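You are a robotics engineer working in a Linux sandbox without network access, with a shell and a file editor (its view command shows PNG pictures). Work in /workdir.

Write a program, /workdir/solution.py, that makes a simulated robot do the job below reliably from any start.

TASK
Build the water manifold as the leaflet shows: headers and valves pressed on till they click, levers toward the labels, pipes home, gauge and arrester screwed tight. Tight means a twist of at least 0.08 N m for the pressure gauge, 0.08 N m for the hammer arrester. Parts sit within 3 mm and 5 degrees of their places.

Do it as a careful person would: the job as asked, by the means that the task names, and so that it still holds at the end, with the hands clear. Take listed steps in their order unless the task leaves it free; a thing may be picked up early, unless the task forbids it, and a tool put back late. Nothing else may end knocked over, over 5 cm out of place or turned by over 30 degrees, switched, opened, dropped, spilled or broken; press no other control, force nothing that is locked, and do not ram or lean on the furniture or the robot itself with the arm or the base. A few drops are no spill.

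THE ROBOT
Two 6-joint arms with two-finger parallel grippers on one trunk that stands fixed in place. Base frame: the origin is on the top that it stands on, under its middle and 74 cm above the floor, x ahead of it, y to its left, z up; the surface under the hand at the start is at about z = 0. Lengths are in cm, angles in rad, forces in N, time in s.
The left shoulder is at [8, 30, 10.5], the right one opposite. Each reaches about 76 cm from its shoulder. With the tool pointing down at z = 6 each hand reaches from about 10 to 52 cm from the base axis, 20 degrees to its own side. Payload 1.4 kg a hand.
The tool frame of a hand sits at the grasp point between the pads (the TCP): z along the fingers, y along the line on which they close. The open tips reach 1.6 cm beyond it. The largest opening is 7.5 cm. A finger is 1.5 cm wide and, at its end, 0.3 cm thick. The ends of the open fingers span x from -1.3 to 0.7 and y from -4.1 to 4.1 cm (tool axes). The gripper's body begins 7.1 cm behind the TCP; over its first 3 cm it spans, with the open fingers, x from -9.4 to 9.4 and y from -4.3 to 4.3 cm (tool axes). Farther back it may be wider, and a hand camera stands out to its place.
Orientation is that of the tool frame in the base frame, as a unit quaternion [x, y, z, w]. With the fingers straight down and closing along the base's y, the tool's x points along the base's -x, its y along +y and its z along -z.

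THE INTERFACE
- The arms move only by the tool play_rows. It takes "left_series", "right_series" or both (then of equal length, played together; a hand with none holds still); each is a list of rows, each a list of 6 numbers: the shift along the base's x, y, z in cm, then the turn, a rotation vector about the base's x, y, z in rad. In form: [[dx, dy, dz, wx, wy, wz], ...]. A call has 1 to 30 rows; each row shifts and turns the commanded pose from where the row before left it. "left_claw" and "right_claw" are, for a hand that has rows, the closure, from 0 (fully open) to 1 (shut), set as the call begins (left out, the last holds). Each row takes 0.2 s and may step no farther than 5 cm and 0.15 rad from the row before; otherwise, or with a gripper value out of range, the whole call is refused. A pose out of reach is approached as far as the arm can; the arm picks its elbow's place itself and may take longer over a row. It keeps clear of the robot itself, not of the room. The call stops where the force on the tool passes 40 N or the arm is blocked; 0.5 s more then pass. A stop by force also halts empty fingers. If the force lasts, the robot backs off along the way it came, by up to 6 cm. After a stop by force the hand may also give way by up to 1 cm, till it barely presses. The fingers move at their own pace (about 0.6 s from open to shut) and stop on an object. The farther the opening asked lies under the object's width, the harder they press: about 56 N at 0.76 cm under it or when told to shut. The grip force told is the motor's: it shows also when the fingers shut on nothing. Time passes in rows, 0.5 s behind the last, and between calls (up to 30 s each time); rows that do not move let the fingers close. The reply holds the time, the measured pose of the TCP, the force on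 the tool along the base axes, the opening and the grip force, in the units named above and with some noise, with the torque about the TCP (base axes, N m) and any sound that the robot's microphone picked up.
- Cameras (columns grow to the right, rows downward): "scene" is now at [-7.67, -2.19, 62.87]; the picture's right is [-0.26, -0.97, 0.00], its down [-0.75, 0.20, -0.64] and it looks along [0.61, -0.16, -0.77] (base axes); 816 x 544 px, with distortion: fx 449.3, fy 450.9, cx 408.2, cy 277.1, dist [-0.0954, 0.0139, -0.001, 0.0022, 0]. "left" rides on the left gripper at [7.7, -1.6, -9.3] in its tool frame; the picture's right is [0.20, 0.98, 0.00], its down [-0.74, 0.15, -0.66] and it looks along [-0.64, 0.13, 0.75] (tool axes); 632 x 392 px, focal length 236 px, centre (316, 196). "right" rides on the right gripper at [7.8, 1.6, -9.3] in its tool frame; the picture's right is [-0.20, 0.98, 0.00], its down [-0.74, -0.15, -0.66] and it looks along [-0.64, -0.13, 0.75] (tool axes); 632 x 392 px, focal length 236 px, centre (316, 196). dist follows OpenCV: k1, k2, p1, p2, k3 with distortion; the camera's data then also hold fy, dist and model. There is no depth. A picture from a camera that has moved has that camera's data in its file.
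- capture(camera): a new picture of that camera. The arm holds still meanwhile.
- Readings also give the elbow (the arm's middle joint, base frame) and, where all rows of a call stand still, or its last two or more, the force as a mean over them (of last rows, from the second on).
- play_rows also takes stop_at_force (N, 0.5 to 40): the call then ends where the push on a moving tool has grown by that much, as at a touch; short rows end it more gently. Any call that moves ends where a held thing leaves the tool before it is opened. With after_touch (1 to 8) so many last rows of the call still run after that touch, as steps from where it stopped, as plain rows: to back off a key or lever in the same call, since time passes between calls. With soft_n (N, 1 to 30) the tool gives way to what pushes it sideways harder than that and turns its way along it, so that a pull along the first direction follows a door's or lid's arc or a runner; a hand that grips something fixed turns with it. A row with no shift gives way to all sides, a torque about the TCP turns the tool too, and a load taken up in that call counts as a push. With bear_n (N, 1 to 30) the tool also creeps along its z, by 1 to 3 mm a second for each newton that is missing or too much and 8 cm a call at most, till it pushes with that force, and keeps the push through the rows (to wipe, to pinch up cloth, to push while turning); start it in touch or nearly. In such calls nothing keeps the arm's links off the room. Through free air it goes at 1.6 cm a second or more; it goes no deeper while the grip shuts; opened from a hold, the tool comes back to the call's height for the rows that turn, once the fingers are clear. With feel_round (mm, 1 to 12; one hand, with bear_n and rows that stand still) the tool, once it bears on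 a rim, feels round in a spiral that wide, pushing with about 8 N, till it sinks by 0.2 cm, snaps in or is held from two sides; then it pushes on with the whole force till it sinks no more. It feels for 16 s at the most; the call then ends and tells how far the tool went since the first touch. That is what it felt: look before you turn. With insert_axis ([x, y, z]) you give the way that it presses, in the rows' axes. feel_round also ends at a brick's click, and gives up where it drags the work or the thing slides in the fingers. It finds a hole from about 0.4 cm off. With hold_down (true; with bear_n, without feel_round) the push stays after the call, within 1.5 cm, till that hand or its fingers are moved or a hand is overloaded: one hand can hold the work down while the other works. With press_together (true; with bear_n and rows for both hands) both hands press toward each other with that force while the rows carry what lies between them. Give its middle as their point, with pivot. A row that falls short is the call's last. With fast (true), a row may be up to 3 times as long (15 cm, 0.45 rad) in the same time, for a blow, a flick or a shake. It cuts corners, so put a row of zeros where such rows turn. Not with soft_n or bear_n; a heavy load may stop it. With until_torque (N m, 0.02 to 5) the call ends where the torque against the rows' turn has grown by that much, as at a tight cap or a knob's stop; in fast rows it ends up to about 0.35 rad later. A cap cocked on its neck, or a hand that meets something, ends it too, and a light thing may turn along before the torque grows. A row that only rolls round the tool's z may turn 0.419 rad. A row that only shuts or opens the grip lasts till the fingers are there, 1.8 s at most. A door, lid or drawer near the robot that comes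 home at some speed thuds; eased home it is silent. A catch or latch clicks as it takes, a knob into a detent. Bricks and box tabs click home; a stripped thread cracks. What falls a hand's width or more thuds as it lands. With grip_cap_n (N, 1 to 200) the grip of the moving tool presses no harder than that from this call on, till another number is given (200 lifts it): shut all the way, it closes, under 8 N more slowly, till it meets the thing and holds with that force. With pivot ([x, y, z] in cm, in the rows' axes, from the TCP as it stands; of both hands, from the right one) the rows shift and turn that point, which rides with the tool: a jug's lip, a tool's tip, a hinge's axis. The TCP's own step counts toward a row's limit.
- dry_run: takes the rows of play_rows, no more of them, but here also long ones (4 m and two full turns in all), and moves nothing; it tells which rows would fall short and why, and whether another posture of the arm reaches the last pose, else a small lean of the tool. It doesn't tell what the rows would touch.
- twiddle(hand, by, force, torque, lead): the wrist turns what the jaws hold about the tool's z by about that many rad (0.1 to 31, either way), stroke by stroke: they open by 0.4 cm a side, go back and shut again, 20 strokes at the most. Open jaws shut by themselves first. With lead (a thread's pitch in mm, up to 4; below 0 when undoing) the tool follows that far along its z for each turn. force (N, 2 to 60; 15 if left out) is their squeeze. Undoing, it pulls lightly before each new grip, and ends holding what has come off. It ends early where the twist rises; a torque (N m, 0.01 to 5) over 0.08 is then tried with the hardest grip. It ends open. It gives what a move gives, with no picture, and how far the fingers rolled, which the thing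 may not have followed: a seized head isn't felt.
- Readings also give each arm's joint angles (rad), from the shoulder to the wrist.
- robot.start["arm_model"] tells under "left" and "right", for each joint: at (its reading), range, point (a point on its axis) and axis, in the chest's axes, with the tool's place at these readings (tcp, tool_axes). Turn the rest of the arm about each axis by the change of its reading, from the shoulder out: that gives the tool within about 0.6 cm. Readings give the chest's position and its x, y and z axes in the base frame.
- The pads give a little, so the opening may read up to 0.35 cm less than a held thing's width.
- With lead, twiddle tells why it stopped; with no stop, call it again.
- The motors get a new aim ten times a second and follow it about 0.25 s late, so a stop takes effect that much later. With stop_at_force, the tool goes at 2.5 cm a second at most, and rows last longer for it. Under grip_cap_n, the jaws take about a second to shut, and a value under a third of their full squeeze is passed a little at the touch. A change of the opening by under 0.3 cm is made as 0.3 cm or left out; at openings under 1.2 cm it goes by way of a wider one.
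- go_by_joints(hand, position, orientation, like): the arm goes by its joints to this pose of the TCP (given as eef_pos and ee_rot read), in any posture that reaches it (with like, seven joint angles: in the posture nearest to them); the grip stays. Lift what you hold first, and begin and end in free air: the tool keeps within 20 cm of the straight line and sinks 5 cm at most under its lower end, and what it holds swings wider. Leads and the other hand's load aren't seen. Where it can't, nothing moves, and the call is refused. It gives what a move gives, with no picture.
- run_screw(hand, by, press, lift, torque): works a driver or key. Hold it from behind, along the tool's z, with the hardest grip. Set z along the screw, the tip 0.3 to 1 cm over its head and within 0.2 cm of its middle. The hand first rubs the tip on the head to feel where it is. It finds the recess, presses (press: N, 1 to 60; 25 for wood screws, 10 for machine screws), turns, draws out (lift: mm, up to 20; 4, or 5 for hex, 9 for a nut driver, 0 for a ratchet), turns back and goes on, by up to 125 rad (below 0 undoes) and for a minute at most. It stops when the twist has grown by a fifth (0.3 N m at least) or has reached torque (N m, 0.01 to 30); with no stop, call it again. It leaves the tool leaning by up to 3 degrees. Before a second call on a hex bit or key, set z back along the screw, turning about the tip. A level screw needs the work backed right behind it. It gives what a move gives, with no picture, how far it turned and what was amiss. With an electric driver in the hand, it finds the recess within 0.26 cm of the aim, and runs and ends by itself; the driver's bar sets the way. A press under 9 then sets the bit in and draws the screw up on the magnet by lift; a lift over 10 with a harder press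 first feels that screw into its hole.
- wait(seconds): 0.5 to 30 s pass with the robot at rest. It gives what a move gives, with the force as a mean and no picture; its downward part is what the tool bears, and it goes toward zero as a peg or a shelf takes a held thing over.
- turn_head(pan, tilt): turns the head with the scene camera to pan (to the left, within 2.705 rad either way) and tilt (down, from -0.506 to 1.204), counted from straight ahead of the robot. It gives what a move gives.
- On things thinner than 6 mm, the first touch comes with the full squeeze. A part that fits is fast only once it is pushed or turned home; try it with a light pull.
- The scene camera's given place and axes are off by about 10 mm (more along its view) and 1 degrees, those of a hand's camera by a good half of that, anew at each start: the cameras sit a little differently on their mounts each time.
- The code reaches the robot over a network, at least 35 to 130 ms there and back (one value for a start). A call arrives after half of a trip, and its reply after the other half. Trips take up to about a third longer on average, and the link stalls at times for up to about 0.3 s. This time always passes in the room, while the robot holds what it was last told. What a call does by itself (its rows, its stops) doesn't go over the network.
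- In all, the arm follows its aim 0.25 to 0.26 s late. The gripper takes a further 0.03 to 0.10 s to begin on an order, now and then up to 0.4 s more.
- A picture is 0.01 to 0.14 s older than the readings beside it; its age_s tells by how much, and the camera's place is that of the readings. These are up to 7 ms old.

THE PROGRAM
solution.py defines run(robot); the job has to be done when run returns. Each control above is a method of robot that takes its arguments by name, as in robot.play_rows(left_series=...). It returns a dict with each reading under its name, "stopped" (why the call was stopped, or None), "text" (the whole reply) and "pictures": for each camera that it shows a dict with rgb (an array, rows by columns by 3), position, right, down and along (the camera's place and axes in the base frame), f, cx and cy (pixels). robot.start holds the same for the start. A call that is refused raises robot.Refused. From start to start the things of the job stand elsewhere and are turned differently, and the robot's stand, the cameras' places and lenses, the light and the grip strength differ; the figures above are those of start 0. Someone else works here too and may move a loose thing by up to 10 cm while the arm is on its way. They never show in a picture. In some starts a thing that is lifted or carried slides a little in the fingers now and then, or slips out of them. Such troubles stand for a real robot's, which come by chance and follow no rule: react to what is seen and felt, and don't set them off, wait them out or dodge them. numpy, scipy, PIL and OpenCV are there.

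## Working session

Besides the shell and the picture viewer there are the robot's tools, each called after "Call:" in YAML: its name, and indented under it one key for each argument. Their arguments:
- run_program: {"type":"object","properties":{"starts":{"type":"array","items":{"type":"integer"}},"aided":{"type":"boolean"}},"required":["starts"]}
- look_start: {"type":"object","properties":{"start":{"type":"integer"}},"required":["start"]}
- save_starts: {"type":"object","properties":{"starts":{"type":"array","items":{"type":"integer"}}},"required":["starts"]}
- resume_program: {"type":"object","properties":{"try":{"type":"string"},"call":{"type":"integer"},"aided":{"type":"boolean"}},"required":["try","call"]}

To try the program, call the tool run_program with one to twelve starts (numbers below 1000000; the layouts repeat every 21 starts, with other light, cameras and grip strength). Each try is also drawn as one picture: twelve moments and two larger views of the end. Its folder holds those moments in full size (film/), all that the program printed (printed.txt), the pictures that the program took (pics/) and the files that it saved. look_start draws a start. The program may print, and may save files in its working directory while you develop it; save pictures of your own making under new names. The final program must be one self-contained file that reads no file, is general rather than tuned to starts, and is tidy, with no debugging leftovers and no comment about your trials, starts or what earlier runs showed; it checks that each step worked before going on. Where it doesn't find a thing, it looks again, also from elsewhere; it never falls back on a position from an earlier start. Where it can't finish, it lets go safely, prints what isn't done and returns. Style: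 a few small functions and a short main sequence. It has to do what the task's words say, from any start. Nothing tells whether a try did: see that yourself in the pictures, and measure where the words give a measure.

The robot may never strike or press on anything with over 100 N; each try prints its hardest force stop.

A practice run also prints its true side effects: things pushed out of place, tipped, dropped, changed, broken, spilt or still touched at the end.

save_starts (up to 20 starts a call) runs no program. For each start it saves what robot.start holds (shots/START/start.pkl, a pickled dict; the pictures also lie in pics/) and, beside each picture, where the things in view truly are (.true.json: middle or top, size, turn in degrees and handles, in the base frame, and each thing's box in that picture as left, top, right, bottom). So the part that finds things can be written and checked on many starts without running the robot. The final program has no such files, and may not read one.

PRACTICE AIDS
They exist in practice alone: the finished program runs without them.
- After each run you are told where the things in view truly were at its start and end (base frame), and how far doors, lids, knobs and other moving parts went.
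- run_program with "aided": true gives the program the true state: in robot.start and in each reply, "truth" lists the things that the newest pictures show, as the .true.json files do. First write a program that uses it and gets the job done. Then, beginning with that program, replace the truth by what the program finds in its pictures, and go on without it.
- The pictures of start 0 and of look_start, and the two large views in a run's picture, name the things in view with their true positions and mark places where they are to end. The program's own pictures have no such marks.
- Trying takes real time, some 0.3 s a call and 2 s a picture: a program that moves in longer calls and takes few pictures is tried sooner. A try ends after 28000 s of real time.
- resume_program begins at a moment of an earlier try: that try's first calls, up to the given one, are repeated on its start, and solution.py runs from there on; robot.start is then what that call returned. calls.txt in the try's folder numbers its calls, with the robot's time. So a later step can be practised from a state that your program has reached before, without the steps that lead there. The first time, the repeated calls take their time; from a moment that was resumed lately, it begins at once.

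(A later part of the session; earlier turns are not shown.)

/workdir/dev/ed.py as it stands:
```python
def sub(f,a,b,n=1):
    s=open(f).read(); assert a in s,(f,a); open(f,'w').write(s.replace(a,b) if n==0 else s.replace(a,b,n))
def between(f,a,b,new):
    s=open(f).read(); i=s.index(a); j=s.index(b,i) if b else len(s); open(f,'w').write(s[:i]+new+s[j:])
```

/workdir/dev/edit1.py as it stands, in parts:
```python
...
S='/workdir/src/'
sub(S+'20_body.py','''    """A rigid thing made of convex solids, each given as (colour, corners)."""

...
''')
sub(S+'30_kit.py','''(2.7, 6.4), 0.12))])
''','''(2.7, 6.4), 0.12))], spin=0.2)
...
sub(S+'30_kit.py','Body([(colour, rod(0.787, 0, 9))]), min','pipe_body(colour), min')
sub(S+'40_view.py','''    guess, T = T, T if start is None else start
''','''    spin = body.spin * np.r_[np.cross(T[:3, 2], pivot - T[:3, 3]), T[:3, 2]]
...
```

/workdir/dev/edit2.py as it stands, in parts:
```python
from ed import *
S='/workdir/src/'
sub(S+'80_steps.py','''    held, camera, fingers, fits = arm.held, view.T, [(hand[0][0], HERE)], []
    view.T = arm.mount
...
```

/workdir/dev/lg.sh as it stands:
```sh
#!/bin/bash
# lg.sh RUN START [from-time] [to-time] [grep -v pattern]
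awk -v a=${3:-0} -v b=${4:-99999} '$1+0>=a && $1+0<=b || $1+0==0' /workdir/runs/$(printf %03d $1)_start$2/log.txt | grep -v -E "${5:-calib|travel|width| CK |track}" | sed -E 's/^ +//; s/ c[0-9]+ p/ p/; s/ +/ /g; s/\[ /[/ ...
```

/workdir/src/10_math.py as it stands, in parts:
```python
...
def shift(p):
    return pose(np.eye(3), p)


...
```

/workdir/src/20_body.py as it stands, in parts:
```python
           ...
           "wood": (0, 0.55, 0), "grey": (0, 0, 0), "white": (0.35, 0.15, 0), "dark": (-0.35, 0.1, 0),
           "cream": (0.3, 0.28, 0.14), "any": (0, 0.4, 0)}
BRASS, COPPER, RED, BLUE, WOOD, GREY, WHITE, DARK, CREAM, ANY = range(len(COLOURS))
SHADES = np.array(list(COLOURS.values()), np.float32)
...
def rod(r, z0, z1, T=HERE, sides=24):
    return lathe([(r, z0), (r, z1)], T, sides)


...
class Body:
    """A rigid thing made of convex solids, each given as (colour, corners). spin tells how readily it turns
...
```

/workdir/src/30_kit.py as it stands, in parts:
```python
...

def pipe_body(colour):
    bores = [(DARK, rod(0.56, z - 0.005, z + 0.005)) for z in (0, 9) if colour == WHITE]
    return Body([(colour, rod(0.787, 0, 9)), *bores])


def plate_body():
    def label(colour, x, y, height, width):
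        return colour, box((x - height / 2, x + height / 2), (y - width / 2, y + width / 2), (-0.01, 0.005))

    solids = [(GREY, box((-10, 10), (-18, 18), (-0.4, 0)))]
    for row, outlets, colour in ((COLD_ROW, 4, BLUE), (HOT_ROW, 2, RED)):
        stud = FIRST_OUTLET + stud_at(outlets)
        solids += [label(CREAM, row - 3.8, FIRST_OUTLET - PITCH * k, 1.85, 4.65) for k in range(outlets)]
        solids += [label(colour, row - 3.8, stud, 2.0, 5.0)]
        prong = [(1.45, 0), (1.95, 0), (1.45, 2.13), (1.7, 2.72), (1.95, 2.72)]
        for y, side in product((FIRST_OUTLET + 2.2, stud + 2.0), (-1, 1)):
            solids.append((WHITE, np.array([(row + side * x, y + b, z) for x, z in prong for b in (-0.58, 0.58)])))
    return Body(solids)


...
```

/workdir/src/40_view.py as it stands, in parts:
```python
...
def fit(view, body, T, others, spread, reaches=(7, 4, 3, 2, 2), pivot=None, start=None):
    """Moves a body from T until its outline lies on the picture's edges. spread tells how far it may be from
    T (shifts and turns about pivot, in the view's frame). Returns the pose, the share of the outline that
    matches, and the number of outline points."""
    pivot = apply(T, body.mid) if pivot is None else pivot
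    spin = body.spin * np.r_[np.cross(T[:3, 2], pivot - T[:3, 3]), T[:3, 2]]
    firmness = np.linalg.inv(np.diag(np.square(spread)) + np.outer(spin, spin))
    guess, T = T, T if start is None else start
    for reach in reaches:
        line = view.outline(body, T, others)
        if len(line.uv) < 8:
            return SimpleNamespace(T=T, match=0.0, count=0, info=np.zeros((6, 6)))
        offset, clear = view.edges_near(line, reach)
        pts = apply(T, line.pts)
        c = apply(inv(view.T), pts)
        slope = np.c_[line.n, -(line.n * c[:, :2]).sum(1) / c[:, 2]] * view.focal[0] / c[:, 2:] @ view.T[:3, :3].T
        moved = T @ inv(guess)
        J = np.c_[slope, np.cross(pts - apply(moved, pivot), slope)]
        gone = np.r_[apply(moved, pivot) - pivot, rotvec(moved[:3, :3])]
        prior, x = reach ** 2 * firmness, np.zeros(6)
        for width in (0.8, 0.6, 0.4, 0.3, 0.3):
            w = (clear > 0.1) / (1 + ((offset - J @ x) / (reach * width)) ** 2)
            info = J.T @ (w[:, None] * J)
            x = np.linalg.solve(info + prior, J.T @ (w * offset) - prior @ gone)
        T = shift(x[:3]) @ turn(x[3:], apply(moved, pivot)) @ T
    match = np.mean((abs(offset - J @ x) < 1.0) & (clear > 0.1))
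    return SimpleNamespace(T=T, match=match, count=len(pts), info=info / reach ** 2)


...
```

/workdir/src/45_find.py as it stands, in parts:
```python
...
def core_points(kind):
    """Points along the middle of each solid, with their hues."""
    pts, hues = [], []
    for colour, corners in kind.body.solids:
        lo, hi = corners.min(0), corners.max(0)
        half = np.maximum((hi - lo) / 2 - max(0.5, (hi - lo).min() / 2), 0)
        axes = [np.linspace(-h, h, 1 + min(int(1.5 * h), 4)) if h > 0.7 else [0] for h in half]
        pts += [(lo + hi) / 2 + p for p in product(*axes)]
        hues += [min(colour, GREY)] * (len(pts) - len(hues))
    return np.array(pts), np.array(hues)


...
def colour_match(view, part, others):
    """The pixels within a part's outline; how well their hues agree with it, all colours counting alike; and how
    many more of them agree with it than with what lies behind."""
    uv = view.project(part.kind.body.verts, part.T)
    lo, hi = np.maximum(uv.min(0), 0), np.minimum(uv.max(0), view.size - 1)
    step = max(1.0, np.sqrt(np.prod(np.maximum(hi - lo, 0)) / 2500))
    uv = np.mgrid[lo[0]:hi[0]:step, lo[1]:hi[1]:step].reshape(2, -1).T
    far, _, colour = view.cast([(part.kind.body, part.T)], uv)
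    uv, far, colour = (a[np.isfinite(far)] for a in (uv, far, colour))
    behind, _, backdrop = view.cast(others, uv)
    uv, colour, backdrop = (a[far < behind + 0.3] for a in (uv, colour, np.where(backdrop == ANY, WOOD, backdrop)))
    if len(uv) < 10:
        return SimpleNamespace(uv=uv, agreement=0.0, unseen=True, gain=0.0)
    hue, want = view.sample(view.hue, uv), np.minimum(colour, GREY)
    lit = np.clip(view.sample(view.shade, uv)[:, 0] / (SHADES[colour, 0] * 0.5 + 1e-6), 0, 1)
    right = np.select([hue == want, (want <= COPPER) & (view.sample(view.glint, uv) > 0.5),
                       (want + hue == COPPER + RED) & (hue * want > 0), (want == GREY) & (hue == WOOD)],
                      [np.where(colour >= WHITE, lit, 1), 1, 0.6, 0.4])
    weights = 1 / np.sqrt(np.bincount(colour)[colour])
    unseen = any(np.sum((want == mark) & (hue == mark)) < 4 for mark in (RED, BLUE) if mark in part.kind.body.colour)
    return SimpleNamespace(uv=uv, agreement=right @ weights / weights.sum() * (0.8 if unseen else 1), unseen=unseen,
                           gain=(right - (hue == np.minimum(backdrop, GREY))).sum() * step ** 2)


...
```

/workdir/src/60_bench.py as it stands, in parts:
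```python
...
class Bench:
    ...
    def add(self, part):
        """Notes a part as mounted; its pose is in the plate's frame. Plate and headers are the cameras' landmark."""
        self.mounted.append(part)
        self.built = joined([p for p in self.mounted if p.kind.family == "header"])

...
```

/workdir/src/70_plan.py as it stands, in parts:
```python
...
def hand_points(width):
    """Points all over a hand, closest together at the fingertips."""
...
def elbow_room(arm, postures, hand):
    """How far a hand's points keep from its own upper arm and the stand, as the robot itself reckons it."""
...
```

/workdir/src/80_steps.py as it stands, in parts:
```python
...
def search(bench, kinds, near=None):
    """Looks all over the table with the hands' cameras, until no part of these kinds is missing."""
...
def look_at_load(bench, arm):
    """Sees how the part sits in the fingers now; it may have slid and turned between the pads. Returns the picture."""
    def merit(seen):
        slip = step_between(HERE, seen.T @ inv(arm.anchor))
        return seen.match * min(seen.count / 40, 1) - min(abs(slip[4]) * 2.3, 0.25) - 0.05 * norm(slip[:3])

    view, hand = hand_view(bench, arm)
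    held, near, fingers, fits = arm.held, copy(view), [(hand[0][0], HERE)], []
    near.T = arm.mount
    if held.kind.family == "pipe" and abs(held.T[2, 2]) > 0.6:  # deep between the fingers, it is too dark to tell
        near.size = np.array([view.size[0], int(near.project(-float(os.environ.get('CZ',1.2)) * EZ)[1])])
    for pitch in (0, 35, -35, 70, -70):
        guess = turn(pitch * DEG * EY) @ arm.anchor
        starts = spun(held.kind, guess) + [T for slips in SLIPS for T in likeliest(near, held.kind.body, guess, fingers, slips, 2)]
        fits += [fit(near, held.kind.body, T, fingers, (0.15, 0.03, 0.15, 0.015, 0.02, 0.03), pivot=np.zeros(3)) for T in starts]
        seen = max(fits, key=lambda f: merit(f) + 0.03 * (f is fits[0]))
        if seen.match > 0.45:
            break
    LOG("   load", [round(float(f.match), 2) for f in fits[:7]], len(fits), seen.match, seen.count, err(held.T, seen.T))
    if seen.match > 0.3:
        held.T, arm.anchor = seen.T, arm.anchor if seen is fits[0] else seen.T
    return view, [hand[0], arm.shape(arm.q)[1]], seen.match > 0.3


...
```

```bash
cd /workdir/dev; cat > edit3.py <<'E'
from ed import *
S='/workdir/src/'
sub(S+'40_view.py','''            info = J.T @ (w[:, None] * J)
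            x = np.linalg.solve(info + prior, J.T @ (w * offset) - prior @ gone)
''','''            weighted = w[:, None] * (J - w @ J / (w.sum() + (reach / float(os.environ.get('DIL',1))) ** 2))  # all edges may seem a little swollen or shrunk
            info = J.T @ weighted
            x = np.linalg.solve(info + prior, weighted.T @ offset - prior @ gone)
''')
sub(S+'80_steps.py','''    if seen.match > 0.3:
        held.T''','''    if seen.match > 0.3 and not os.environ.get('PRIOR'):
        held.T''')
E
python3 edit3.py; PRIOR=1 python3 ev5.py pipe; python3 ev5.py pipe | head -2;  CZ=9 python3 ev5.py pipe | head -2
```

```text
47 episodes; nan 2 unsure 0
mean [ 0.1  -0.05 -0.19  0.06  0.  ] sd [0.27 0.14 0.16 1.66 0.  ] p95 [0.65 0.24 0.47 2.6  0.  ]
11 red plast p193 [ 0.21  0.04 -0.58 -0.01  0.    1.  ]
11 blue plas p236 [ 0.24  0.12 -0.24 -0.56  0.    1.  ]
12 red plast p238 [ 0.12 -0.23 -0.63  0.68  0.    1.  ]
12 red plast p254 [ 0.67 -0.09 -0.35  6.77  0.    1.  ]
12 blue plas p275 [ 0.39  0.09 -0.17 -0.99  0.    1.  ]
12 blue plas p286 [ 0.28 -0.09 -0.36 -0.41  0.    1.  ]
12 white pla p330 [-0.31 -0.1  -0.07 -2.48  0.    1.  ]
12 white pla p366 [-1.16  0.61 -0.22  8.31  0.    1.  ]
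13 red plast p180 [ 0.52  0.02 -0.51  1.43  0.    1.  ]
13 blue plas p191 [ 0.28  0.12 -0.28  2.53  0.    1.  ]
13 blue plas p200 [ 0.28  0.07 -0.12 -0.66  0.    1.  ]
13 white pla p217 [-0.39 -0.05 -0.05 -1.8   0.    1.  ]
16 red plast p169 [ 0.48 -0.21 -0.42  0.7   0.    1.  ]
2 red plast p184 [nan nan nan nan  0.  1.]
2 white pla p227 [-0.17 -0.33  0.02 -0.48  0.    1.  ]
5 red plast p202 [ 0.66 -0.15 -0.41 -0.1   0.    1.  ]
5 red plast p219 [ 0.35 -0.06 -0.46  0.19  0.    1.  ]
5 blue plas p236 [ 0.24 -0.04 -0.11 -3.23  0.    1.  ]
6 red plast p237 [ 0.25 -0.07 -0.31 -0.15  0.    1.  ]
8 blue plas p249 [ 0.38 -0.09 -0.25 -0.74  0.    1.  ]
8 blue plas p256 [ 0.1  -0.23 -0.3  -0.19  0.    1.  ]
8 white pla p277 [ 0.14 -0.24 -0.16  1.91  0.    1.  ]
47 episodes; nan 2 unsure 0
mean [ 0.09 -0.06 -0.13 -0.13  0.  ] sd [0.26 0.11 0.28 1.4  0.  ] p95 [0.64 0.19 0.64 2.43 0.  ]
47 episodes; nan 2 unsure 2
mean [ 0.09 -0.04 -0.1  -0.45  0.  ] sd [0.22 0.1  0.17 1.44 0.  ] p95 [0.56 0.22 0.49 2.72 0.  ]
```

```bash
cd /workdir/runs; python3 - <<'E'
import glob,re
for d in sorted(glob.glob('023_start*')):
    cur=[];seen=None;out=[]
    for l in open(d+'/log.txt'):
        w=l.split()
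        if len(w)<4: continue
        if w[3]=='down': cur=[float(re.findall(r'-?\d+\.\d*',l.split('down')[1])[2])]
        if w[3]=='press': cur.append(float(re.findall(r'-?\d+\.\d*',l.split('[')[1])[2]))
        if w[3]=='seen': seen=float(l.split('[')[2].split('|')[0].split()[2]); m=max(eval('['+l.split('[')[1].split(']')[0]+']'))
        if w[3]=='DONE' and 'pipe' in l:
            z=l.split(' true [')[1].split(']')[0].split(',')[2]
            out.append('%s %s seen %.2f m%.1f z%s'%(w[4][0],' '.join('%.1f'%c for c in cur),seen,m,z))
    print(d[9:],' | '.join(out))
E
```

```text
1 
11 r 1.2 -0.1 -0.2 -0.4 -0.6 seen -0.12 m0.8 z 14.3 | r 1.0 0.2 -0.2 -0.4 -0.5 seen 0.01 m0.8 z 14.3 | b 1.2 -0.2 -0.2 -0.3 -0.6 seen -0.10 m0.9 z 14.3 | b 0.8 -0.0 -0.1 -0.2 -0.2 seen -0.10 m0.9 z 14.3 | b 1.0 -0.0 -0.1 -0.1 -0.3 seen -0.13 m0.9 z 14.3
12 r 0.7 -0.4 -0.5 -0.9 -1.4 seen -0.16 m1.0 z 14.3 | r 0.7 -0.3 -0.4 -0.5 -1.0 seen -0.17 m0.8 z 14.3 | b 0.9 -0.2 -0.3 -0.4 -1.0 seen -0.22 m0.9 z 14.3 | b 0.9 -0.2 -0.3 -0.3 -0.5 seen -0.17 m0.8 z 14.3 | b 0.6 -0.6 -0.7 -0.7 -0.9 seen -0.19 m0.8 z 14.3
13 r 0.9 -0.3 -0.5 -0.6 -0.8 seen -0.22 m0.7 z 14.3 | r 0.9 0.3 -0.5 -0.6 -0.9 seen -0.17 m0.8 z 14.3 | b 0.9 -0.4 -0.5 -0.6 -0.7 seen -0.17 m0.8 z 14.3 | b 1.0 -0.4 -0.5 -0.5 -0.7 seen -0.18 m0.9 z 14.3 | b 0.9 -0.2 -0.3 -0.3 -0.5 seen 0.03 m0.9 z 14.3
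16 
2 r 1.2 -1.5 -1.6 -1.7 -1.9 seen -0.12 m0.9 z 14.3 | b 0.8 -0.2 -0.3 -0.5 -0.8 seen -0.15 m0.9 z 14.3 | b 1.1 -0.1 -0.2 -0.2 -0.3 seen -0.17 m0.9 z 14.3 | b 1.0 -0.2 -0.2 -0.4 -0.8 seen -0.11 m0.9 z 14.3 | w 1.1 0.4 0.1 -0.4 -0.8 seen -0.16 m0.7 z 14.3
4 
5 r 0.9 -0.2 -0.4 -0.6 -0.8 seen -0.15 m0.8 z 14.3 | r 1.0 -0.4 -0.5 -0.6 -0.9 seen -0.20 m1.0 z 14.3 | b 1.1 -0.4 -0.5 -0.6 -0.9 seen -0.16 m1.0 z 14.3 | b 0.9 -0.2 -0.3 -0.4 -0.5 seen -0.21 m0.9 z 14.3 | b 0.6 -0.6 -0.6 -0.7 -0.9 seen -0.24 m0.9 z 14.3 | w 0.9 -0.1 -0.2 -0.4 -0.6 seen 0.20 m0.9 z 14.3
6 r 0.9 -0.3 -0.5 -0.7 -1.0 seen -0.13 m0.9 z 14.3 | r 0.9 -0.4 -0.6 -0.8 -1.0 seen -0.20 m1.0 z 14.3 | b 1.0 -0.3 -0.4 -0.5 -0.7 seen -0.25 m0.9 z 14.3 | b 1.0 -0.2 -0.3 -0.4 -0.6 seen -0.09 m1.0 z 14.3 | b 0.8 -0.2 -0.3 -0.4 -0.6 seen -0.10 m1.0 z 14.3 | w 1.0 -0.5 -0.6 -0.7 -0.9 seen -0.01 m1.0 z 14.3
7 
8 r 0.8 -0.3 -0.5 -0.8 -1.0 seen -0.17 m0.9 z 14.3 | r 0.5 -0.5 -0.6 -0.7 -1.0 seen -0.21 m0.9 z 14.3 | b 0.8 -0.3 -0.4 -0.5 -0.8 seen -0.03 m0.9 z 14.3 | b 0.8 -0.6 -0.6 -0.7 -0.8 seen -0.10 m0.9 z 14.3 | b 0.9 -0.2 -0.3 -0.3 -0.4 seen -0.08 m0.9 z 14.3
9 
```

```bash
cd /workdir/dev; cat > edit4.py <<'E'
from ed import *
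S='/workdir/src/'
between(S+'40_view.py','            weighted = w','        T = shift(x[:3])','''            info = J.T @ (w[:, None] * J)
            x = np.linalg.solve(info + prior, J.T @ (w * offset) - prior @ gone)
''')
sub(S+'80_steps.py',"    if seen.match > 0.3 and not os.environ.get('PRIOR'):","    if seen.match > 0.3:")
between(S+'80_steps.py','    if held.kind.family == "pipe" and abs','    for pitch in','')
sub(S+'30_kit.py',' if colour == WHITE]',']')
E
python3 edit4.py; python3 w2.py new pipe; python3 ev5.py pipe
```

```text
blue plastic pipe      24 mean [-0.01 -0.15 -0.13  0.93  0.9 ] sd [0.25 0.15 0.08 0.68 0.07]
red plastic pipe       33 mean [ 0.09 -0.07 -0.13  1.02  0.76] sd [0.29 0.12 0.13 0.98 0.12]
white plastic pipe     13 mean [-0.27 -0.01  0.19 -0.99  0.89] sd [0.2  0.21 0.33 6.76 0.11]
47 episodes; nan 2 unsure 2
mean [ 0.05 -0.05 -0.03 -0.36  0.  ] sd [0.19 0.09 0.1  1.52 0.  ] p95 [0.4  0.19 0.18 2.86 0.  ]
11 red plast p225 [-0.32  0.02  0.   -0.57  0.    1.  ]
11 white pla p274 [-0.22 -0.12  0.04 -0.71  0.    1.  ]
12 red plast p254 [ 0.42 -0.09  0.04  5.28  0.    1.  ]
12 blue plas p274 [ 0.28 -0.04 -0.15 -1.58  0.    1.  ]
12 blue plas p286 [ 0.27 -0.08 -0.06  0.24  0.    1.  ]
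12 white pla p330 [-0.31 -0.07 -0.02 -2.08  0.    1.  ]
12 white pla p366 [-0.77  0.35  0.33 -6.67  0.    1.  ]
13 blue plas p189 [ 0.07 -0.    0.02  2.67  0.    1.  ]
16 red plast p169 [ 0.4  -0.16 -0.55  0.06  0.    1.  ]
2 red plast p184 [nan nan nan nan  0.  1.]
5 blue plas p237 [ 0.25  0.03 -0.08 -2.85  0.    1.  ]
8 blue plas p249 [ 0.36 -0.04 -0.1  -1.72  0.    1.  ]
8 blue plas p257 [ 0.64  0.13 -0.07 -0.3   0.    1.  ]
8 blue plas p269 [ 0.3  -0.09 -0.06 -1.89  0.    1.  ]
8 white pla p277 [ 0.06 -0.26  0.    0.97  0.    1.  ]
```

```bash
cd /workdir/dev; cat > edit5.py <<'E'
from ed import *
S='/workdir/src/'
sub(S+'20_body.py','"cream": (0.3, 0.28, 0.14), "any"','"cream": (0.3, 0.28, 0.14), "hole": (-0.35, 0.1, 0), "any"')
sub(S+'20_body.py','CREAM, ANY =','CREAM, HOLE, ANY =')
between(S+'30_kit.py','def pipe_body','def plate_body','''def pipe_body(colour):
    return Body([(colour, rod(0.787, 0, 9)), *((HOLE, rod(0.56, z - 0.005, z + 0.005)) for z in (0, 9))])


''')
sub(S+'45_find.py','    for colour, corners in kind.body.solids:\n','    for colour, corners in (solid for solid in kind.body.solids if solid[0] != HOLE):\n')
sub(S+'45_find.py','''    uv, far, colour = (a[np.isfinite(far)] for a in (uv, far, colour))''','''    uv, far, colour = (a[colour < HOLE] for a in (uv, far, colour))''')
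E
python3 edit5.py; grep -n "ANY" ../src/45_find.py; python3 ev5.py valve; python3 w2.py new arrester;  python3 ev5.py arrester
```

```text
79:    uv, colour, backdrop = (a[far < behind + 0.3] for a in (uv, colour, np.where(backdrop == ANY, WOOD, backdrop)))
111:        seeds = seeds[np.isin(view.cast(others, seeds)[2], (WOOD, ANY) + (GREY,) * (key != GREY))]
54 episodes; nan 0 unsure 0
mean [ 0.01 -0.02 -0.01 -0.25 -0.48] sd [0.07 0.05 0.06 0.54 1.21] p95 [0.14 0.1  0.12 0.96 2.66]
16 blue leve p146 [ 0.02 -0.1  -0.01 -0.86 -2.66  1.  ]
2 red lever p89 [ 0.08 -0.02 -0.1  -1.5   2.78  1.  ]
2 red lever p100 [-0.12  0.02  0.01  0.66  3.04  1.  ]
8 red lever p115 [ 0.04  0.01 -0.06 -0.64 -2.57  1.  ]
8 blue leve p186 [ 0.11 -0.07 -0.02 -0.55 -2.78  1.  ]
hammer arrester        28 mean [-0.04  0.11 -0.06 -0.09  0.83] sd [0.24 0.14 0.17 0.43 0.06]
12 episodes; nan 0 unsure 0
mean [-0.03 -0.05  0.02 -0.22  0.  ] sd [0.04 0.05 0.14 0.52 0.  ] p95 [0.1  0.13 0.37 0.95 0.  ]
1 hammer ar p55 [-0.04  0.06 -0.36 -1.07  0.    1.  ]
```

```bash
cd /workdir/dev; python3 ev5.py header; python3 ev5.py gauge; cat u7.py | head -30
```

```text
30 episodes; nan 0 unsure 0
mean [-0.01  0.02 -0.   -0.18 -0.14] sd [0.04 0.09 0.09 0.8  0.31] p95 [0.07 0.16 0.18 1.06 0.66]
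8 cold wate p57 [ 0.11 -0.34 -0.29 -3.94 -0.92  1.  ]
11 episodes; nan 0 unsure 0
mean [ 0.08 -0.1  -0.09 -1.07  0.  ] sd [0.08 0.06 0.06 0.7  0.  ] p95 [0.19 0.21 0.17 1.87 0.  ]
5 pressure  p100 [-0.05 -0.25 -0.15 -0.42  0.    1.  ]
from dv2 import *
for s in map(int,sys.argv[2:]):
    last={}
    for f in sorted(glob.glob(f'/workdir/runs/{int(sys.argv[1]):03d}_start{s}/view*.pkl')):
        D=pickle.load(open(f,'rb'))
        for t in D['truth'] or []:
            c=t['centre']
            if 'valve' in t['name'] and abs(c[2]-8.6)<0.25 and t['tilt']<4 and min(abs(c[0]-32.3),abs(c[0]-42.3))<0.5:
                key=(round(c[0]/10),round((c[1]+1.2)/5.5))
                if key in last and abs(last[key][0]-t['yaw'])>2.5: print(s,key,'yaw',last[key],'->',t['yaw'],f[-7:-4],round(D['t']))
                last[key]=(t['yaw'],f[-7:-4],round(D['t']))
```

```bash
cd /workdir/runs; cat 023_start*/log.txt | grep SETBACK | cut -d' ' -f1- | sed -E 's/^.*SETBACK //; s/(blue|red|white) (lever|plastic) //; s/[0-9]+/N/g' | cut -c1-110 | sort | uniq -c | sort -rn | head -30; grep -h "meet the robot" 023_start*/log.txt | head -3 | cut -c1-330
```

```text
     81 no place for the pipe
     73 the pipe can't be gripped
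     20 something is in the fingers' way
     13 the pipe didn't go in
     11 the valve isn't where it was
     10 the pipe can't be made out in the fingers
      7 the right hand doesn't get to its place
      7 stopped in row N (right hand): the held thing left the tool; the commanded pose is now the measured one
      6 the hammer arrester didn't go in
      5 the pipe can't be lined up
      5 stopped in row N (left hand): the held thing left the tool; the commanded pose is now the measured one
      5 stopped in row N (left hand): the arm was blocked; the commanded pose is now the measured one
      5 stopped in row N (left hand): the arm was blocked (hand on something outside); the commanded pose is now the m
      4 the pipe isn't where it was
      4 the hammer arrester isn't where it was
      2 the plate can't be made out
      2 the hot water header can't be lined up
      1 the valve isn't what it seemed
      1 the pressure gauge isn't where it was
      1 the pipe didn't go home
      1 the left hand doesn't get to its place
      1 the hot water header isn't where it was
      1 the hammer arrester isn't on its stud
      1 the fingers missed the valve
      1 the fingers missed the pipe
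      1 the cold water header isn't where it was
      1 stopped in row N (right hand): the force on the tool passed its limit at N N (the readings are from after the 
      1 stopped in row N (right hand): the arm was blocked; the commanded pose is now the measured one
      1 out of reach
      1 no clear way for the right arm
  91.9 c32 p14    say play_rows right hand out of reach, approached as far as the arm can: row 24 (row 24: the arm would meet the robot's body; short by 0.3 cm and 0.07 rad)
  93.7 c34 p14    say play_rows right hand out of reach, approached as far as the arm can: row 2 (row 2: the arm would meet the robot's body; short by 0.5 cm and 0.14 rad)
  96.2 c37 p14    say play_rows right hand out of reach, approached as far as the arm can: row 1 (row 1: the arm would meet the robot's body; short by 0.4 cm and 0.035 rad)
```

```bash
cd /workdir/dev; python3 - <<'E'
import pickle,collections,re
D=pickle.load(open('dryS.pkl','rb'))
print(len(D)); 
c=collections.Counter(re.sub(r'-?[\d.]+','N',d[-1])[:260] for d in D)
for k,v in c.most_common(6): print(v,k,'\n')
print([d[-1] for d in D if 'meet' in d[-1]][0])
E
```

```text
480Traceback (most recent call last):
  File "<stdin>", line 4, in <module>
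    self.update(iterable, **kwds)
    ~~~~~~~~~~~^^^^^^^^^^^^^^^^^^
    _count_elements(self, iterable)
    ~~~~~~~~~~~~~~~^^^^^^^^^^^^^^^^
  File "<stdin>", line 4, in <genexpr>
    return _compile(pattern, flags).sub(repl, string, count)
           ~~~~~~~~~~~~~~~~~~~~~~~~~~~~^^^^^^^^^^^^^^^^^^^^^
TypeError: expected string or bytes-like object, got 'NoneType'
```

```bash
cd /workdir/dev; ls -d ../runs/* | tail -30 | tr '\n' ' '; f=$(ls ../runs/*/dry.pkl); echo $f; python3 - $f <<'E'
import pickle,collections,re,sys
D=pickle.load(open(sys.argv[1],'rb'))
c=collections.Counter(re.sub(r'-?[\d.]+','N',d[-1].split('\n')[0])[:100] for d in D)
print([d[-1] for d in D if 'meet' in d[-1]][0][:900]); print('--'); print([d[-1] for d in D if 'meet' not in d[-1]][0][:500])
E
cd ../runs; for s in 1 2 4 5 6 7 8 9 11 12 13 16; do echo -n "$s: "; grep -c "meet the robot" 023_start$s/log.txt; done | tr '\n' ' '; ../dev/lg.sh 23 9 0 9999 'calib|width| CK |track|settle|load|held|lineup|press|update' | grep -n -B3 -A3 -m2 "meet the robot" | cut -c1-210
```

```text
../runs/014_start1 ../runs/015_start1 ../runs/016_start1 ../runs/016_start2 ../runs/017_start5 ../runs/018_start1 ../runs/018_start11 ../runs/018_start12 ../runs/018_start13 ../runs/018_start2 ../runs/018_start5 ../runs/018_start6 ../runs/018_start9 ../runs/019_start1 ../runs/019_start13 ../runs/020_start13 ../runs/021_start11 ../runs/022_start13 ../runs/023_start1 ../runs/023_start11 ../runs/023_start12 ../runs/023_start13 ../runs/023_start16 ../runs/023_start2 ../runs/023_start4 ../runs/023_start5 ../runs/023_start6 ../runs/023_start7 ../runs/023_start8 ../runs/023_start9 ../runs/017_start5/dry.pkl
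right hand would fall short: row 18, 19, 20, 21, 22, 23, 24 (row 18: the arm would meet the robot's body; short by 0.6 cm and 0.017 rad; no clear posture reaches the last pose from here; it does with the tool turned by [0.454, -0.262, 0.0] rad about the base axes)
--
every row is in reach
1: 3 2: 8 4: 2 5: 2 6: 20 7: 0 8: 18 9: 20 11: 10 12: 1 13: 0 16: 4 238-1982.8 p141 DONE red lever valve true-seat [-0.07 0. 0.02] true [42.2, -6.7, 8.6] yaw -89.00 tilt 1 [5.2, 12.0]
239-1991.4 p141 travel right [24.24 -23.67 13.92] miss [-0.41 0.43 0.28|0.2 0.2 1.0]
240-1991.4 p142 PLAN blue lever valve [19.12 -25.26 1.42] right steps 2 h[-0.5 0.1 4.9] w5.4/5.4 tilt 35->54 to [24. 4. 1.] up1 cost 4.5
241:2007.6 p142 say play_rows right hand out of reach, approached as far as the arm can: row 10 (row 10: the arm would meet the robot's body; short by 0.8 cm and 0.035 rad)
242:2010.5 p142 say play_rows right hand out of reach, approached as far as the arm can: row 1 (row 1: the arm would meet the robot's body; short by 0.4 cm and 0.017 rad)
243-2011.3 p142 travel right [19.48 -26.59 8.33] miss [1.21 0.69 2.15|-1.9 3.6 2.4]
244-2011.3 p143 pre 0.95 [-0.19 0.02 0.14] [0.15 0.11 -1.4 ]
245-2013.0 p143 say play_rows right hand out of reach, approached as far as the arm can: row 1 (row 1: the arm would meet the robot's body; short by 2.6 cm and 0.07 rad)
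```

```bash
cd /workdir/runs; for s in 1 2 4 5 6 8 9 11 12 16; do echo "== $s"; grep -E "meet the robot|PLAN| travel|update" 023_start$s/log.txt | grep -B1 -A1 "meet the robot" | grep -v "^--" | sed -E 's/ c[0-9]+ p/ p/; s/ +/ /g; s/say play_rows//; s/out of reach, approached as far as the arm can.*body;//; s/cpu.*//; s/miss.*//' | cut -c1-130 | awk '{k=$3$4$5} !(k==last && /short/){print} {last=k}' | head -9; done 2>&1 | head -75
```

```text
== 1
 85.6 p13 travel right [ 25.01 -18.67 14.91] 
 91.9 p14  right hand  short by 0.3 cm and 0.07 rad)
 97.0 p14 travel right [ 21.78 -21.28 10.88] 
== 2
 86.5 p13 travel right [ 25.33 -20.91 14.9 ] 
 93.7 p14  right hand  short by 0.3 cm and 0.105 rad)
 98.8 p14 travel right [ 19.2 -27.46 9.01] 
2036.3 p147 PLAN blue lever valve [ 17.36 -21.2 5.57] right steps 3 h[-0.5 -0.1 4.9] w5.4/5.0 tilt 10->2 to [ 23. -22. 2.] up0 cos
2049.3 p147  right hand  short by 0.3 cm and 0.052 rad)
2053.1 p147 travel right [ 24.45 -26.12 7.17] 
2290.9 p159 travel right [ 24.62 -15.62 6.83] 
2295.2 p160  right hand  short by 0.9 cm and 0.0 rad)
2313.9 p160 travel right [ 23.84 -12.49 14.34] 
== 4
 88.8 p13 travel right [ 23.7 -20.92 15.3 ] 
 96.0 p14  right hand  short by 0.2 cm and 0.052 rad)
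 102.5 p14 travel right [ 22.82 -28.22 11.1 ] 
== 5
2204.2 p159 travel left [ 22.34 -10.29 8.63] 
2205.8 p160  left hand  short by 0.6 cm and 0.0 rad)
2216.1 p160 PLAN blue lever valve [ 23.6 -10.28 4.3 ] left steps 1 h[0. 0. 5.4] w4.3/4.3 tilt 27->27 to [34. -7. 5.] up1 cost 0.6 
== 6
2209.0 p153 travel right [22. 8.29 10.58] 
2211.0 p154  right hand  short by 0.3 cm and 0.0 rad)
2220.5 p154 PLAN blue lever valve [23.48 8.35 4.3 ] left steps 1 h[0. 0. 5.4] w4.3/4.3 tilt 18->18 to [33. -3. 5.] up1 cost 0.4 
2477.4 p170 travel right [22.02 8.73 10.53] 
2479.2 p171  right hand  short by 1.1 cm and 0.0 rad)
2488.9 p171 PLAN blue lever valve [23.48 8.35 4.3 ] left steps 1 h[0. 0. 5.4] w4.3/4.3 tilt 27->27 to [33. -9. 5.] up1 cost 0.6 
2882.5 p200 PLAN blue lever valve [ 22.99 -26.72 6.01] right steps 2 h[-0.5 -0.1 3.9] w5.4/5.4 tilt 36->54 to [ 23. -27. 1.] up1 c
2894.5 p200  right hand  short by 0.1 cm and 0.087 rad)
2899.7 p200 travel right [ 19.64 -27.24 12.4 ] 
== 8
2178.8 p170 PLAN blue lever valve [ 27.78 -35.46 6.03] right steps 2 h[-0.5 -0.1 5.9] w5.4/5.4 tilt 28->62 to [ 25. -20. 1.] up1 c
2192.2 p170  right hand  short by 0.6 cm and 0.105 rad)
2197.0 p170 travel right [ 24.71 -26.87 10.22] 
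2198.4 p171  right hand  short by 0.3 cm and 0.07 rad)
2207.3 p171 PLAN blue lever valve [ 24.37 -19.59 4.3 ] right steps 1 h[0. 0. 5.4] w4.3/4.3 tilt 9->9 to [ 35. -12. 5.] up1 cost 0.
2286.9 p175 travel left [ 23.22 -14.37 7.04] 
2290.9 p176  left hand  short by 0.2 cm and 0.052 rad)
2295.8 p177 PLAN blue lever valve [ 24.39 -14.04 3.01] left steps 3 h[0. 0. 3.4] w7.5/7.5 tilt 38->46 to [ 24. -18. 2.] up-0 cost 
2313.1 p177 travel left [ 22.73 -14.3 6.31] 
== 9
1991.4 p142 PLAN blue lever valve [ 19.12 -25.26 1.42] right steps 2 h[-0.5 0.1 4.9] w5.4/5.4 tilt 35->54 to [24. 4. 1.] up1 cost 
2007.6 p142  right hand  short by 0.8 cm and 0.035 rad)
2011.3 p142 travel right [ 19.48 -26.59 8.33] 
2013.0 p143  right hand  short by 2.6 cm and 0.07 rad)
2016.8 p143 PLAN blue lever valve [ 24.75 -20.51 2.01] right steps 2 h[-0.5 -0.1 3. ] w4.0/5.1 tilt 46->45 to [ 24. -21. 1.] up1 c
2031.8 p143  right hand  short by 0.5 cm and 0.087 rad)
2034.0 p143 travel right [ 23.45 -23.76 12.26] 
2035.7 p144  right hand  short by 1.6 cm and 0.122 rad)
2047.6 p144 travel right [ 34.99 -36.05 13.51] 
== 11
 91.6 p13 travel right [ 25.59 -20.86 15.48] 
 98.9 p14  right hand  short by 0.4 cm and 0.105 rad)
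 107.1 p14 travel right [ 25.55 -28.63 11.42] 
1994.5 p133 PLAN blue lever valve [ 23.54 -25.42 5.99] right steps 2 h[-0.5 -0.1 4.9] w5.4/5.4 tilt 36->53 to [ 24. -21. 1.] up1 c
2010.2 p133  right hand  short by 0.2 cm and 0.105 rad)
2015.8 p133 travel right [ 21.4 -22.82 12.71] 
2017.5 p134  right hand  short by 0.5 cm and 0.07 rad)
2027.7 p134 PLAN blue lever valve [ 23.66 -20.33 4.3 ] right steps 1 h[0. 0. 5.4] w4.3/4.3 tilt 9->9 to [34. -7. 5.] up1 cost 0.4 
3018.6 p219 PLAN red plastic pipe [ 24.39 -17.58 5.6 ] right steps 2 h[0. 0. 5.6] w3.6/3.6 tilt 38->53 to [ 24. -15. 1.] up1 cost 
== 12
 92.4 p13 travel right [ 19.76 -19.49 11.21] 
 97.6 p14  right hand  short by 0.5 cm and 0.07 rad)
 106.2 p14 travel right [ 22.84 -17.4 12.25] 
== 16
1477.4 p105 travel left [ 16.02 -17.8 5.57] 
1483.5 p106  left hand  short by 0.4 cm and 0.0 rad)
1492.4 p106 PLAN blue lever valve [ 16.12 -30.58 1.35] NONE 
```

```bash
cd /workdir/dev; cat > w4.py <<'E'
from dv2 import *
import re
for d in sorted(glob.glob('/workdir/runs/023_start*')):
    seen=set()
    for l in open(d+'/log.txt'):
        if 'meet the robot' in l:
            p=int(l.split()[2][1:])+1; hand='right' if 'right hand' in l else 'left'
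            if p in seen or not os.path.exists(d+'/view%03d.pkl'%p): continue
            seen.add(p); D=pickle.load(open(d+'/view%03d.pkl'%p,'rb'))
            if 'arms' not in D: continue
            a=D['arms'][hand=='right']; A=SimpleNamespace(hand=hand)
            q=a['q']; r=elbow_room(A,q[None],hand_points(round(a['width']-0.6,1)))[0]
            print(d[-7:],p,hand,'q',q.round(2),'w%.1f'%a['width'],'room %.1f'%r,'tcp',a['pose'][:3,3].round(0),re.search('short by[^)]*',l)[0][9:])
E
python3 w4.py | cut -c1-150; ls -t | head -0; grep -l dry *.py
```

```text
_start1 15 right q [ 0.67 -0.75  2.41  0.98  1.69 -0.36] w7.5 room 0.4 tcp [ 22. -21.  11.] 0.3 cm and 0.07 rad
start11 15 right q [-0.91 -0.37  2.59  1.12  0.63  1.07] w7.5 room 3.6 tcp [ 26. -29.  11.] 0.4 cm and 0.105 rad
start11 134 right q [-0.24 -0.48  2.31  1.25  0.8  -0.31] w3.5 room -0.1 tcp [ 21. -23.  13.] 0.2 cm and 0.105 rad
start11 135 right q [ 0.43 -0.28  2.14  1.18  1.68  1.01] w4.3 room 10.0 tcp [ 24. -20.  10.] 0.5 cm and 0.07 rad
start11 220 right q [-0.13 -0.21  2.51  1.06  0.65  1.42] w1.4 room 6.0 tcp [ 24. -16.  11.] 0.4 cm and 0.087 rad
start12 15 right q [-0.09 -0.99  2.78  0.59  0.9   1.23] w7.5 room 4.6 tcp [ 23. -17.  12.] 0.5 cm and 0.07 rad
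start16 107 left q [-0.55  0.    1.75  1.36  1.58 -0.01] w7.5 room 8.9 tcp [26. 43. 14.] 0.4 cm and 0.0 rad
_start2 15 right q [ 0.18 -0.54  2.34  1.22  1.44 -0.49] w7.5 room -0.0 tcp [ 19. -27.   9.] 0.3 cm and 0.105 rad
_start2 148 right q [ 0.42 -0.22  2.23  1.19  1.55 -1.22] w3.5 room 8.8 tcp [ 24. -26.   7.] 0.3 cm and 0.052 rad
_start2 161 right q [ 1.21 -0.03  1.87  1.44  1.92 -1.43] w7.5 room 13.4 tcp [ 24. -13.  14.] 0.9 cm and 0.0 rad
_start4 15 right q [-0.91 -0.34  2.56  1.15  0.63  0.52] w7.5 room 3.7 tcp [ 23. -28.  11.] 0.2 cm and 0.052 rad
_start5 161 left q [ 1.15  0.4   1.44  0.86  1.4  -0.39] w4.3 room 12.4 tcp [ 24. -11.  10.] 0.6 cm and 0.0 rad
_start6 155 right q [-1.65  0.35  1.41  1.35  1.58 -0.01] w4.5 room 11.0 tcp [  4. -62.  13.] 0.3 cm and 0.0 rad
_start6 172 right q [-1.65  0.35  1.4   1.36  1.58 -0.01] w4.7 room 11.0 tcp [  4. -63.  13.] 1.1 cm and 0.0 rad
_start6 201 right q [-0.5  -0.32  2.29  1.4   0.88 -0.25] w3.4 room -0.7 tcp [ 20. -27.  12.] 0.1 cm and 0.087 rad
_start6 202 right q [ 0.23 -0.41  2.21  1.15  1.65  0.74] w4.3 room 6.1 tcp [ 23. -27.  10.] 0.3 cm and 0.035 rad
_start6 212 right q [-1.65  0.35  1.4   1.35  1.59  0.01] w7.5 room 11.0 tcp [  4. -62.  13.] 0.7 cm and 0.0 rad
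_start8 171 right q [-0.47 -0.29  2.31  1.17  0.82 -0.33] w3.4 room 0.6 tcp [ 25. -27.  10.] 0.6 cm and 0.105 rad
_start8 172 right q [ 0.43 -0.27  2.14  1.19  1.67  0.97] w4.3 room 9.9 tcp [ 25. -20.  10.] 0.3 cm and 0.07 rad
_start8 177 left q [ 1.55  0.75  1.32  0.97  2.24 -1.5 ] w6.8 room 1.9 tcp [ 24. -14.   5.] 0.2 cm and 0.052 rad
_start8 179 left q [ 1.16  0.41  1.6   0.5   1.32 -0.29] w5.0 room 10.2 tcp [ 25. -13.   7.] 0.4 cm and 0.0 rad
_start8 194 right q [-1.28  0.03  1.86  1.43  1.26  0.81] w7.5 room 12.2 tcp [ 21. -47.  14.] 0.4 cm and 0.0 rad
_start9 143 right q [-0.58 -0.37  2.51  1.31  1.11  0.83] w5.4 room 1.2 tcp [ 19. -27.   8.] 0.8 cm and 0.035 rad
_start9 144 right q [ 0.02 -0.64  2.36  1.01  1.16 -0.1 ] w4.0 room 0.6 tcp [ 23. -24.  12.] 2.6 cm and 0.07 rad
_start9 145 right q [-0.48 -0.07  1.96  1.17  1.29  1.4 ] w7.5 room 16.1 tcp [ 35. -36.  13.] 1.6 cm and 0.122 rad
_start9 197 right q [-0.56 -0.3   2.38  1.45  1.17  0.43] w5.4 room 1.0 tcp [ 18. -28.  11.] 0.2 cm and 0.052 rad
_start9 198 right q [-0.11 -0.43  2.2   1.38  1.58  0.91] w7.5 room 3.6 tcp [ 21. -29.  12.] 1.0 cm and 0.087 rad
d1.py
d2.py
d3.py
d4.py
e1.py
ex4.py
ex6.py
```

```bash
cd /workdir/dev; ./lg.sh 23 9 1990 9999 'calib|width| CK |track|settle|load|held|lineup|press|update|travel|down|seen' | sed -E 's/say play_rows//; s/out of reach, approached as far as the arm can.*body;/MEET/; s/blue lever //' | awk '{k=$3$4$5} !(k==last && /MEET/){print} {last=k}' | cut -c1-150 | head -70
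```

```text
1991.4 p142 PLAN valve [19.12 -25.26 1.42] right steps 2 h[-0.5 0.1 4.9] w5.4/5.4 tilt 35->54 to [24. 4. 1.] up1 cost 4.5
2007.6 p142  right hand MEET short by 0.8 cm and 0.035 rad)
2011.3 p143 pre 0.95 [-0.19 0.02 0.14] [0.15 0.11 -1.4 ]
2013.0 p143  right hand MEET short by 2.6 cm and 0.07 rad)
2016.8 p143 SETBACK the right hand doesn't get to its place
2016.8 p143 PLAN valve [24.75 -20.51 2.01] right steps 2 h[-0.5 -0.1 3. ] w4.0/5.1 tilt 46->45 to [24. -21. 1.] up1 cost 3.9
2031.8 p143  right hand MEET short by 0.5 cm and 0.087 rad)
2034.0 p144 pre 0.90 [-0.03 -0.09 -0.08] [-0.27 0.02 0.85]
2035.7 p144  right hand MEET short by 1.6 cm and 0.122 rad)
2038.8 p144 SETBACK the right hand doesn't get to its place
2041.4 p144  right hand MEET short by 0.4 cm and 0.035 rad)
2047.6 p145 PLAN valve [37.16 -34.91 2.31] right steps 2 h[-0.5 0.1 3.9] w5.2/5.4 tilt 38->54 to [24. 4. 1.] up1 cost 1.5
2069.6 p146 pre 0.64 [0.03 -0.06 -0.03] [-1.17 0.25 -0.26]
2086.1 p147 PLAN valve [36.71 -34.47 5.8 ] right steps 2 h[-0.5 0.1 3.9] w5.4/5.4 tilt 37->54 to [24. 4. 1.] up1 cost 0.0
2117.6 p148 PLAN valve [24.22 4.49 4.3 ] left steps 1 h[0. 0. 5.4] w4.3/4.3 tilt 18->18 to [34. -2. 5.] up1 cost 0.4
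2148.8 p149 pre 0.63 [-0.19 -0.25 -0.06] [-0.31 0.38 -2.09]
2162.9 p150 PLAN valve [24.24 4.12 8.11] left steps 1 h[0. 0. 5.4] w4.3/4.3 tilt 18->18 to [34. -2. 5.] up1 cost 0.0
2208.7 p155  heard: snap
2216.3 p157 DONE valve true-seat [0.03 0.3 0.02] true [32.3, -0.9, 8.6] yaw -115.00 tilt 1 [5.2, 12.1]
2231.5 p158 PLAN valve [24.55 -20.36 2. ] right steps 3 h[-0.5 -0.1 3.9] w5.4/5.4 tilt 11->9 to [28. 10. 2.] up0 cost 0.7
2247.7 p159 pre 0.75 [0.16 -0.33 -0.09] [-0.42 -0.32 0.47]
2261.8 p160 PLAN valve [24.76 -20.91 5.66] right steps 3 h[-0.5 -0.1 3.9] w5.4/5.4 tilt 10->10 to [28. 10. 2.] up0 cost 0.0
2289.4 p161 PLAN valve [24.26 9.49 1.94] left steps 2 h[-0.5 -0.1 3.9] w5.4/5.4 tilt 36->54 to [24. 4. 1.] up1 cost 1.0
2322.0 p162 pre 0.86 [-0.36 -0.22 -0.07] [0.77 0.02 -0.32]
2340.0 p162 DROPPED [24.05 8.93 6.13]
2346.7 p163 PLAN valve [18.83 -25.11 1.37] NONE
2346.7 p163 PLAN valve [23.78 8.46 2.1 ] left steps 2 h[-0.5 -0.1 3.9] w5.4/5.4 tilt 38->54 to [24. 4. 1.] up1 cost 1.1
2366.3 p164 pre 0.88 [-0.05 -0.08 -0.23] [0. 0.05 -0.62]
2382.8 p165 PLAN valve [23.89 7.64 5.76] left steps 2 h[-0.5 -0.1 3.9] w5.4/5.4 tilt 39->53 to [24. 4. 1.] up1 cost 0.0
2407.1 p166 PLAN valve [24.22 4.49 4.3 ] left steps 1 h[0. 0. 5.4] w4.3/4.3 tilt 27->27 to [34. -7. 5.] up1 cost 0.6
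2421.4 p167 pre 0.92 [-0.2 -0.12 -0.1 ] [-0.42 0.41 5.76]
2432.2 p168 PLAN valve [23.99 4.39 8.13] left steps 1 h[0. 0. 5.4] w4.3/4.3 tilt 28->27 to [34. -7. 5.] up1 cost 0.0
2486.3 p174  heard: snap
2494.3 p176 DONE valve true-seat [0.03 -0. 0.02] true [32.3, -6.7, 8.6] yaw -90.00 tilt 0 [5.2, 12.0]
2494.3 p176 PLAN valve [18.83 -25.11 1.37] NONE
2519.0 p177 PLAN valve [18.53 -14.72 1.61] left steps 3 h[-0.5 -0.1 4.9] w5.2/5.4 tilt 20->9 to [28. 10. 2.] up0 cost 0.8
2547.8 p178 pre 0.85 [0.19 -0.27 0.24] [-0.88 -0.78 0.45]
2564.2 p179 PLAN valve [18.54 -15.34 5.55] left steps 3 h[-0.5 -0.1 4.9] w5.4/5.4 tilt 22->10 to [28. 10. 2.] up0 cost 0.0
2585.2 p180 PLAN valve [24.26 9.49 1.94] right steps 2 h[-0.5 -0.1 4.9] w5.4/5.4 tilt 36->54 to [25. -16. 1.] up1 cost 1.0
2615.9 p181 pre 0.87 [0.34 -0.12 0.14] [0.71 -0.76 -0.2 ]
2634.4 p182 PLAN valve [24.49 9.37 4.75] right steps 2 h[-0.5 -0.1 4.9] w5.4/5.4 tilt 38->53 to [25. -16. 1.] up1 cost 0.0
2634.4 p182 SETBACK no clear way for the right arm
2642.4 p183 PLAN valve [24.41 9.46 4.92] right steps 2 h[-0.5 -0.1 4.9] w5.4/5.4 tilt 38->53 to [16. -5. 0.] up1 cost 0.0
2671.9 p184 PLAN valve [15.85 -5.44 3.4 ] right steps 1 h[0. 0. 5.4] w4.3/4.3 tilt 18->18 to [34. -13. 5.] up1 cost 0.4
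2685.6 p185 pre 0.69 [0.01 1.55 0.19] [-6.73 2.5 2.68]
2685.6 p185 SETBACK the valve isn't where it was
2691.5 p186 PLAN valve [15.55 -4.73 3.43] right steps 1 h[0. 0. 5.4] w4.3/4.3 tilt 8->9 to [34. -13. 5.] up1 cost 1.4
2704.2 p187 pre 0.84 [0.03 0. -0.05] [0.61 -0.28 -0.42]
2717.2 p188 PLAN valve [15.47 -4.68 7.02] right steps 1 h[0. 0. 5.4] w4.3/4.3 tilt 8->9 to [34. -13. 5.] up1 cost 0.0
2759.8 p193  heard: snap
2767.0 p195 DONE valve true-seat [0.03 -0. 0.02] true [32.3, -12.2, 8.6] yaw -90.00 tilt 0 [5.2, 12.0]
2772.8 p196 PLAN valve [18.94 -25.4 1.45] right steps 2 h[-0.5 0.1 4.9] w5.4/5.4 tilt 39->54 to [25. -16. 1.] up1 cost 5.6
2785.1 p196  right hand MEET short by 0.2 cm and 0.052 rad)
2788.7 p197 pre 0.91 [-0.04 0.24 0.13] [-0.36 0.26 -0.68]
2789.9 p197  right hand MEET short by 1.0 cm and 0.087 rad)
2794.4 p197 SETBACK the right hand doesn't get to its place
2801.1 p198 PLAN valve [18.83 -25.37 1.34] NONE
2801.1 p198 PLAN valve [18.83 -25.37 1.34] NONE
2801.1 p198 PLAN valve [18.83 -25.37 1.34] NONE
2801.1 p198 PLAN valve [18.83 -25.37 1.34] NONE
2801.1 p198 PLAN valve [18.83 -25.37 1.34] NONE
2801.1 p198 PLAN red plastic pipe [23.66 -5.24 5.41] right steps 1 h[0. 0. 5.6] w3.6/3.6 tilt 1->0 to [24. -11. 1.] up1 cost 0.4
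2843.1 p199 pre 0.97 [-0.11 0.06 -0.16] [-0.8 -0.66 -0.45]
2853.3 p199 SETBACK the right hand doesn't get to its place
2853.3 p199 PLAN valve [18.83 -25.37 1.34] NONE
2853.3 p199 PLAN valve [18.83 -25.37 1.34] NONE
2853.3 p199 PLAN valve [18.83 -25.37 1.34] NONE
2853.3 p199 PLAN valve [18.83 -25.37 1.34] NONE
2853.3 p199 PLAN valve [18.83 -25.37 1.34] NONE
2853.3 p199 PLAN red plastic pipe [23.57 -5.19 5.25] right steps 1 h[0. 0. 5.6] w3.6/3.6 tilt 0->0 to [24. -11. 1.] up1 cost 0.4
```

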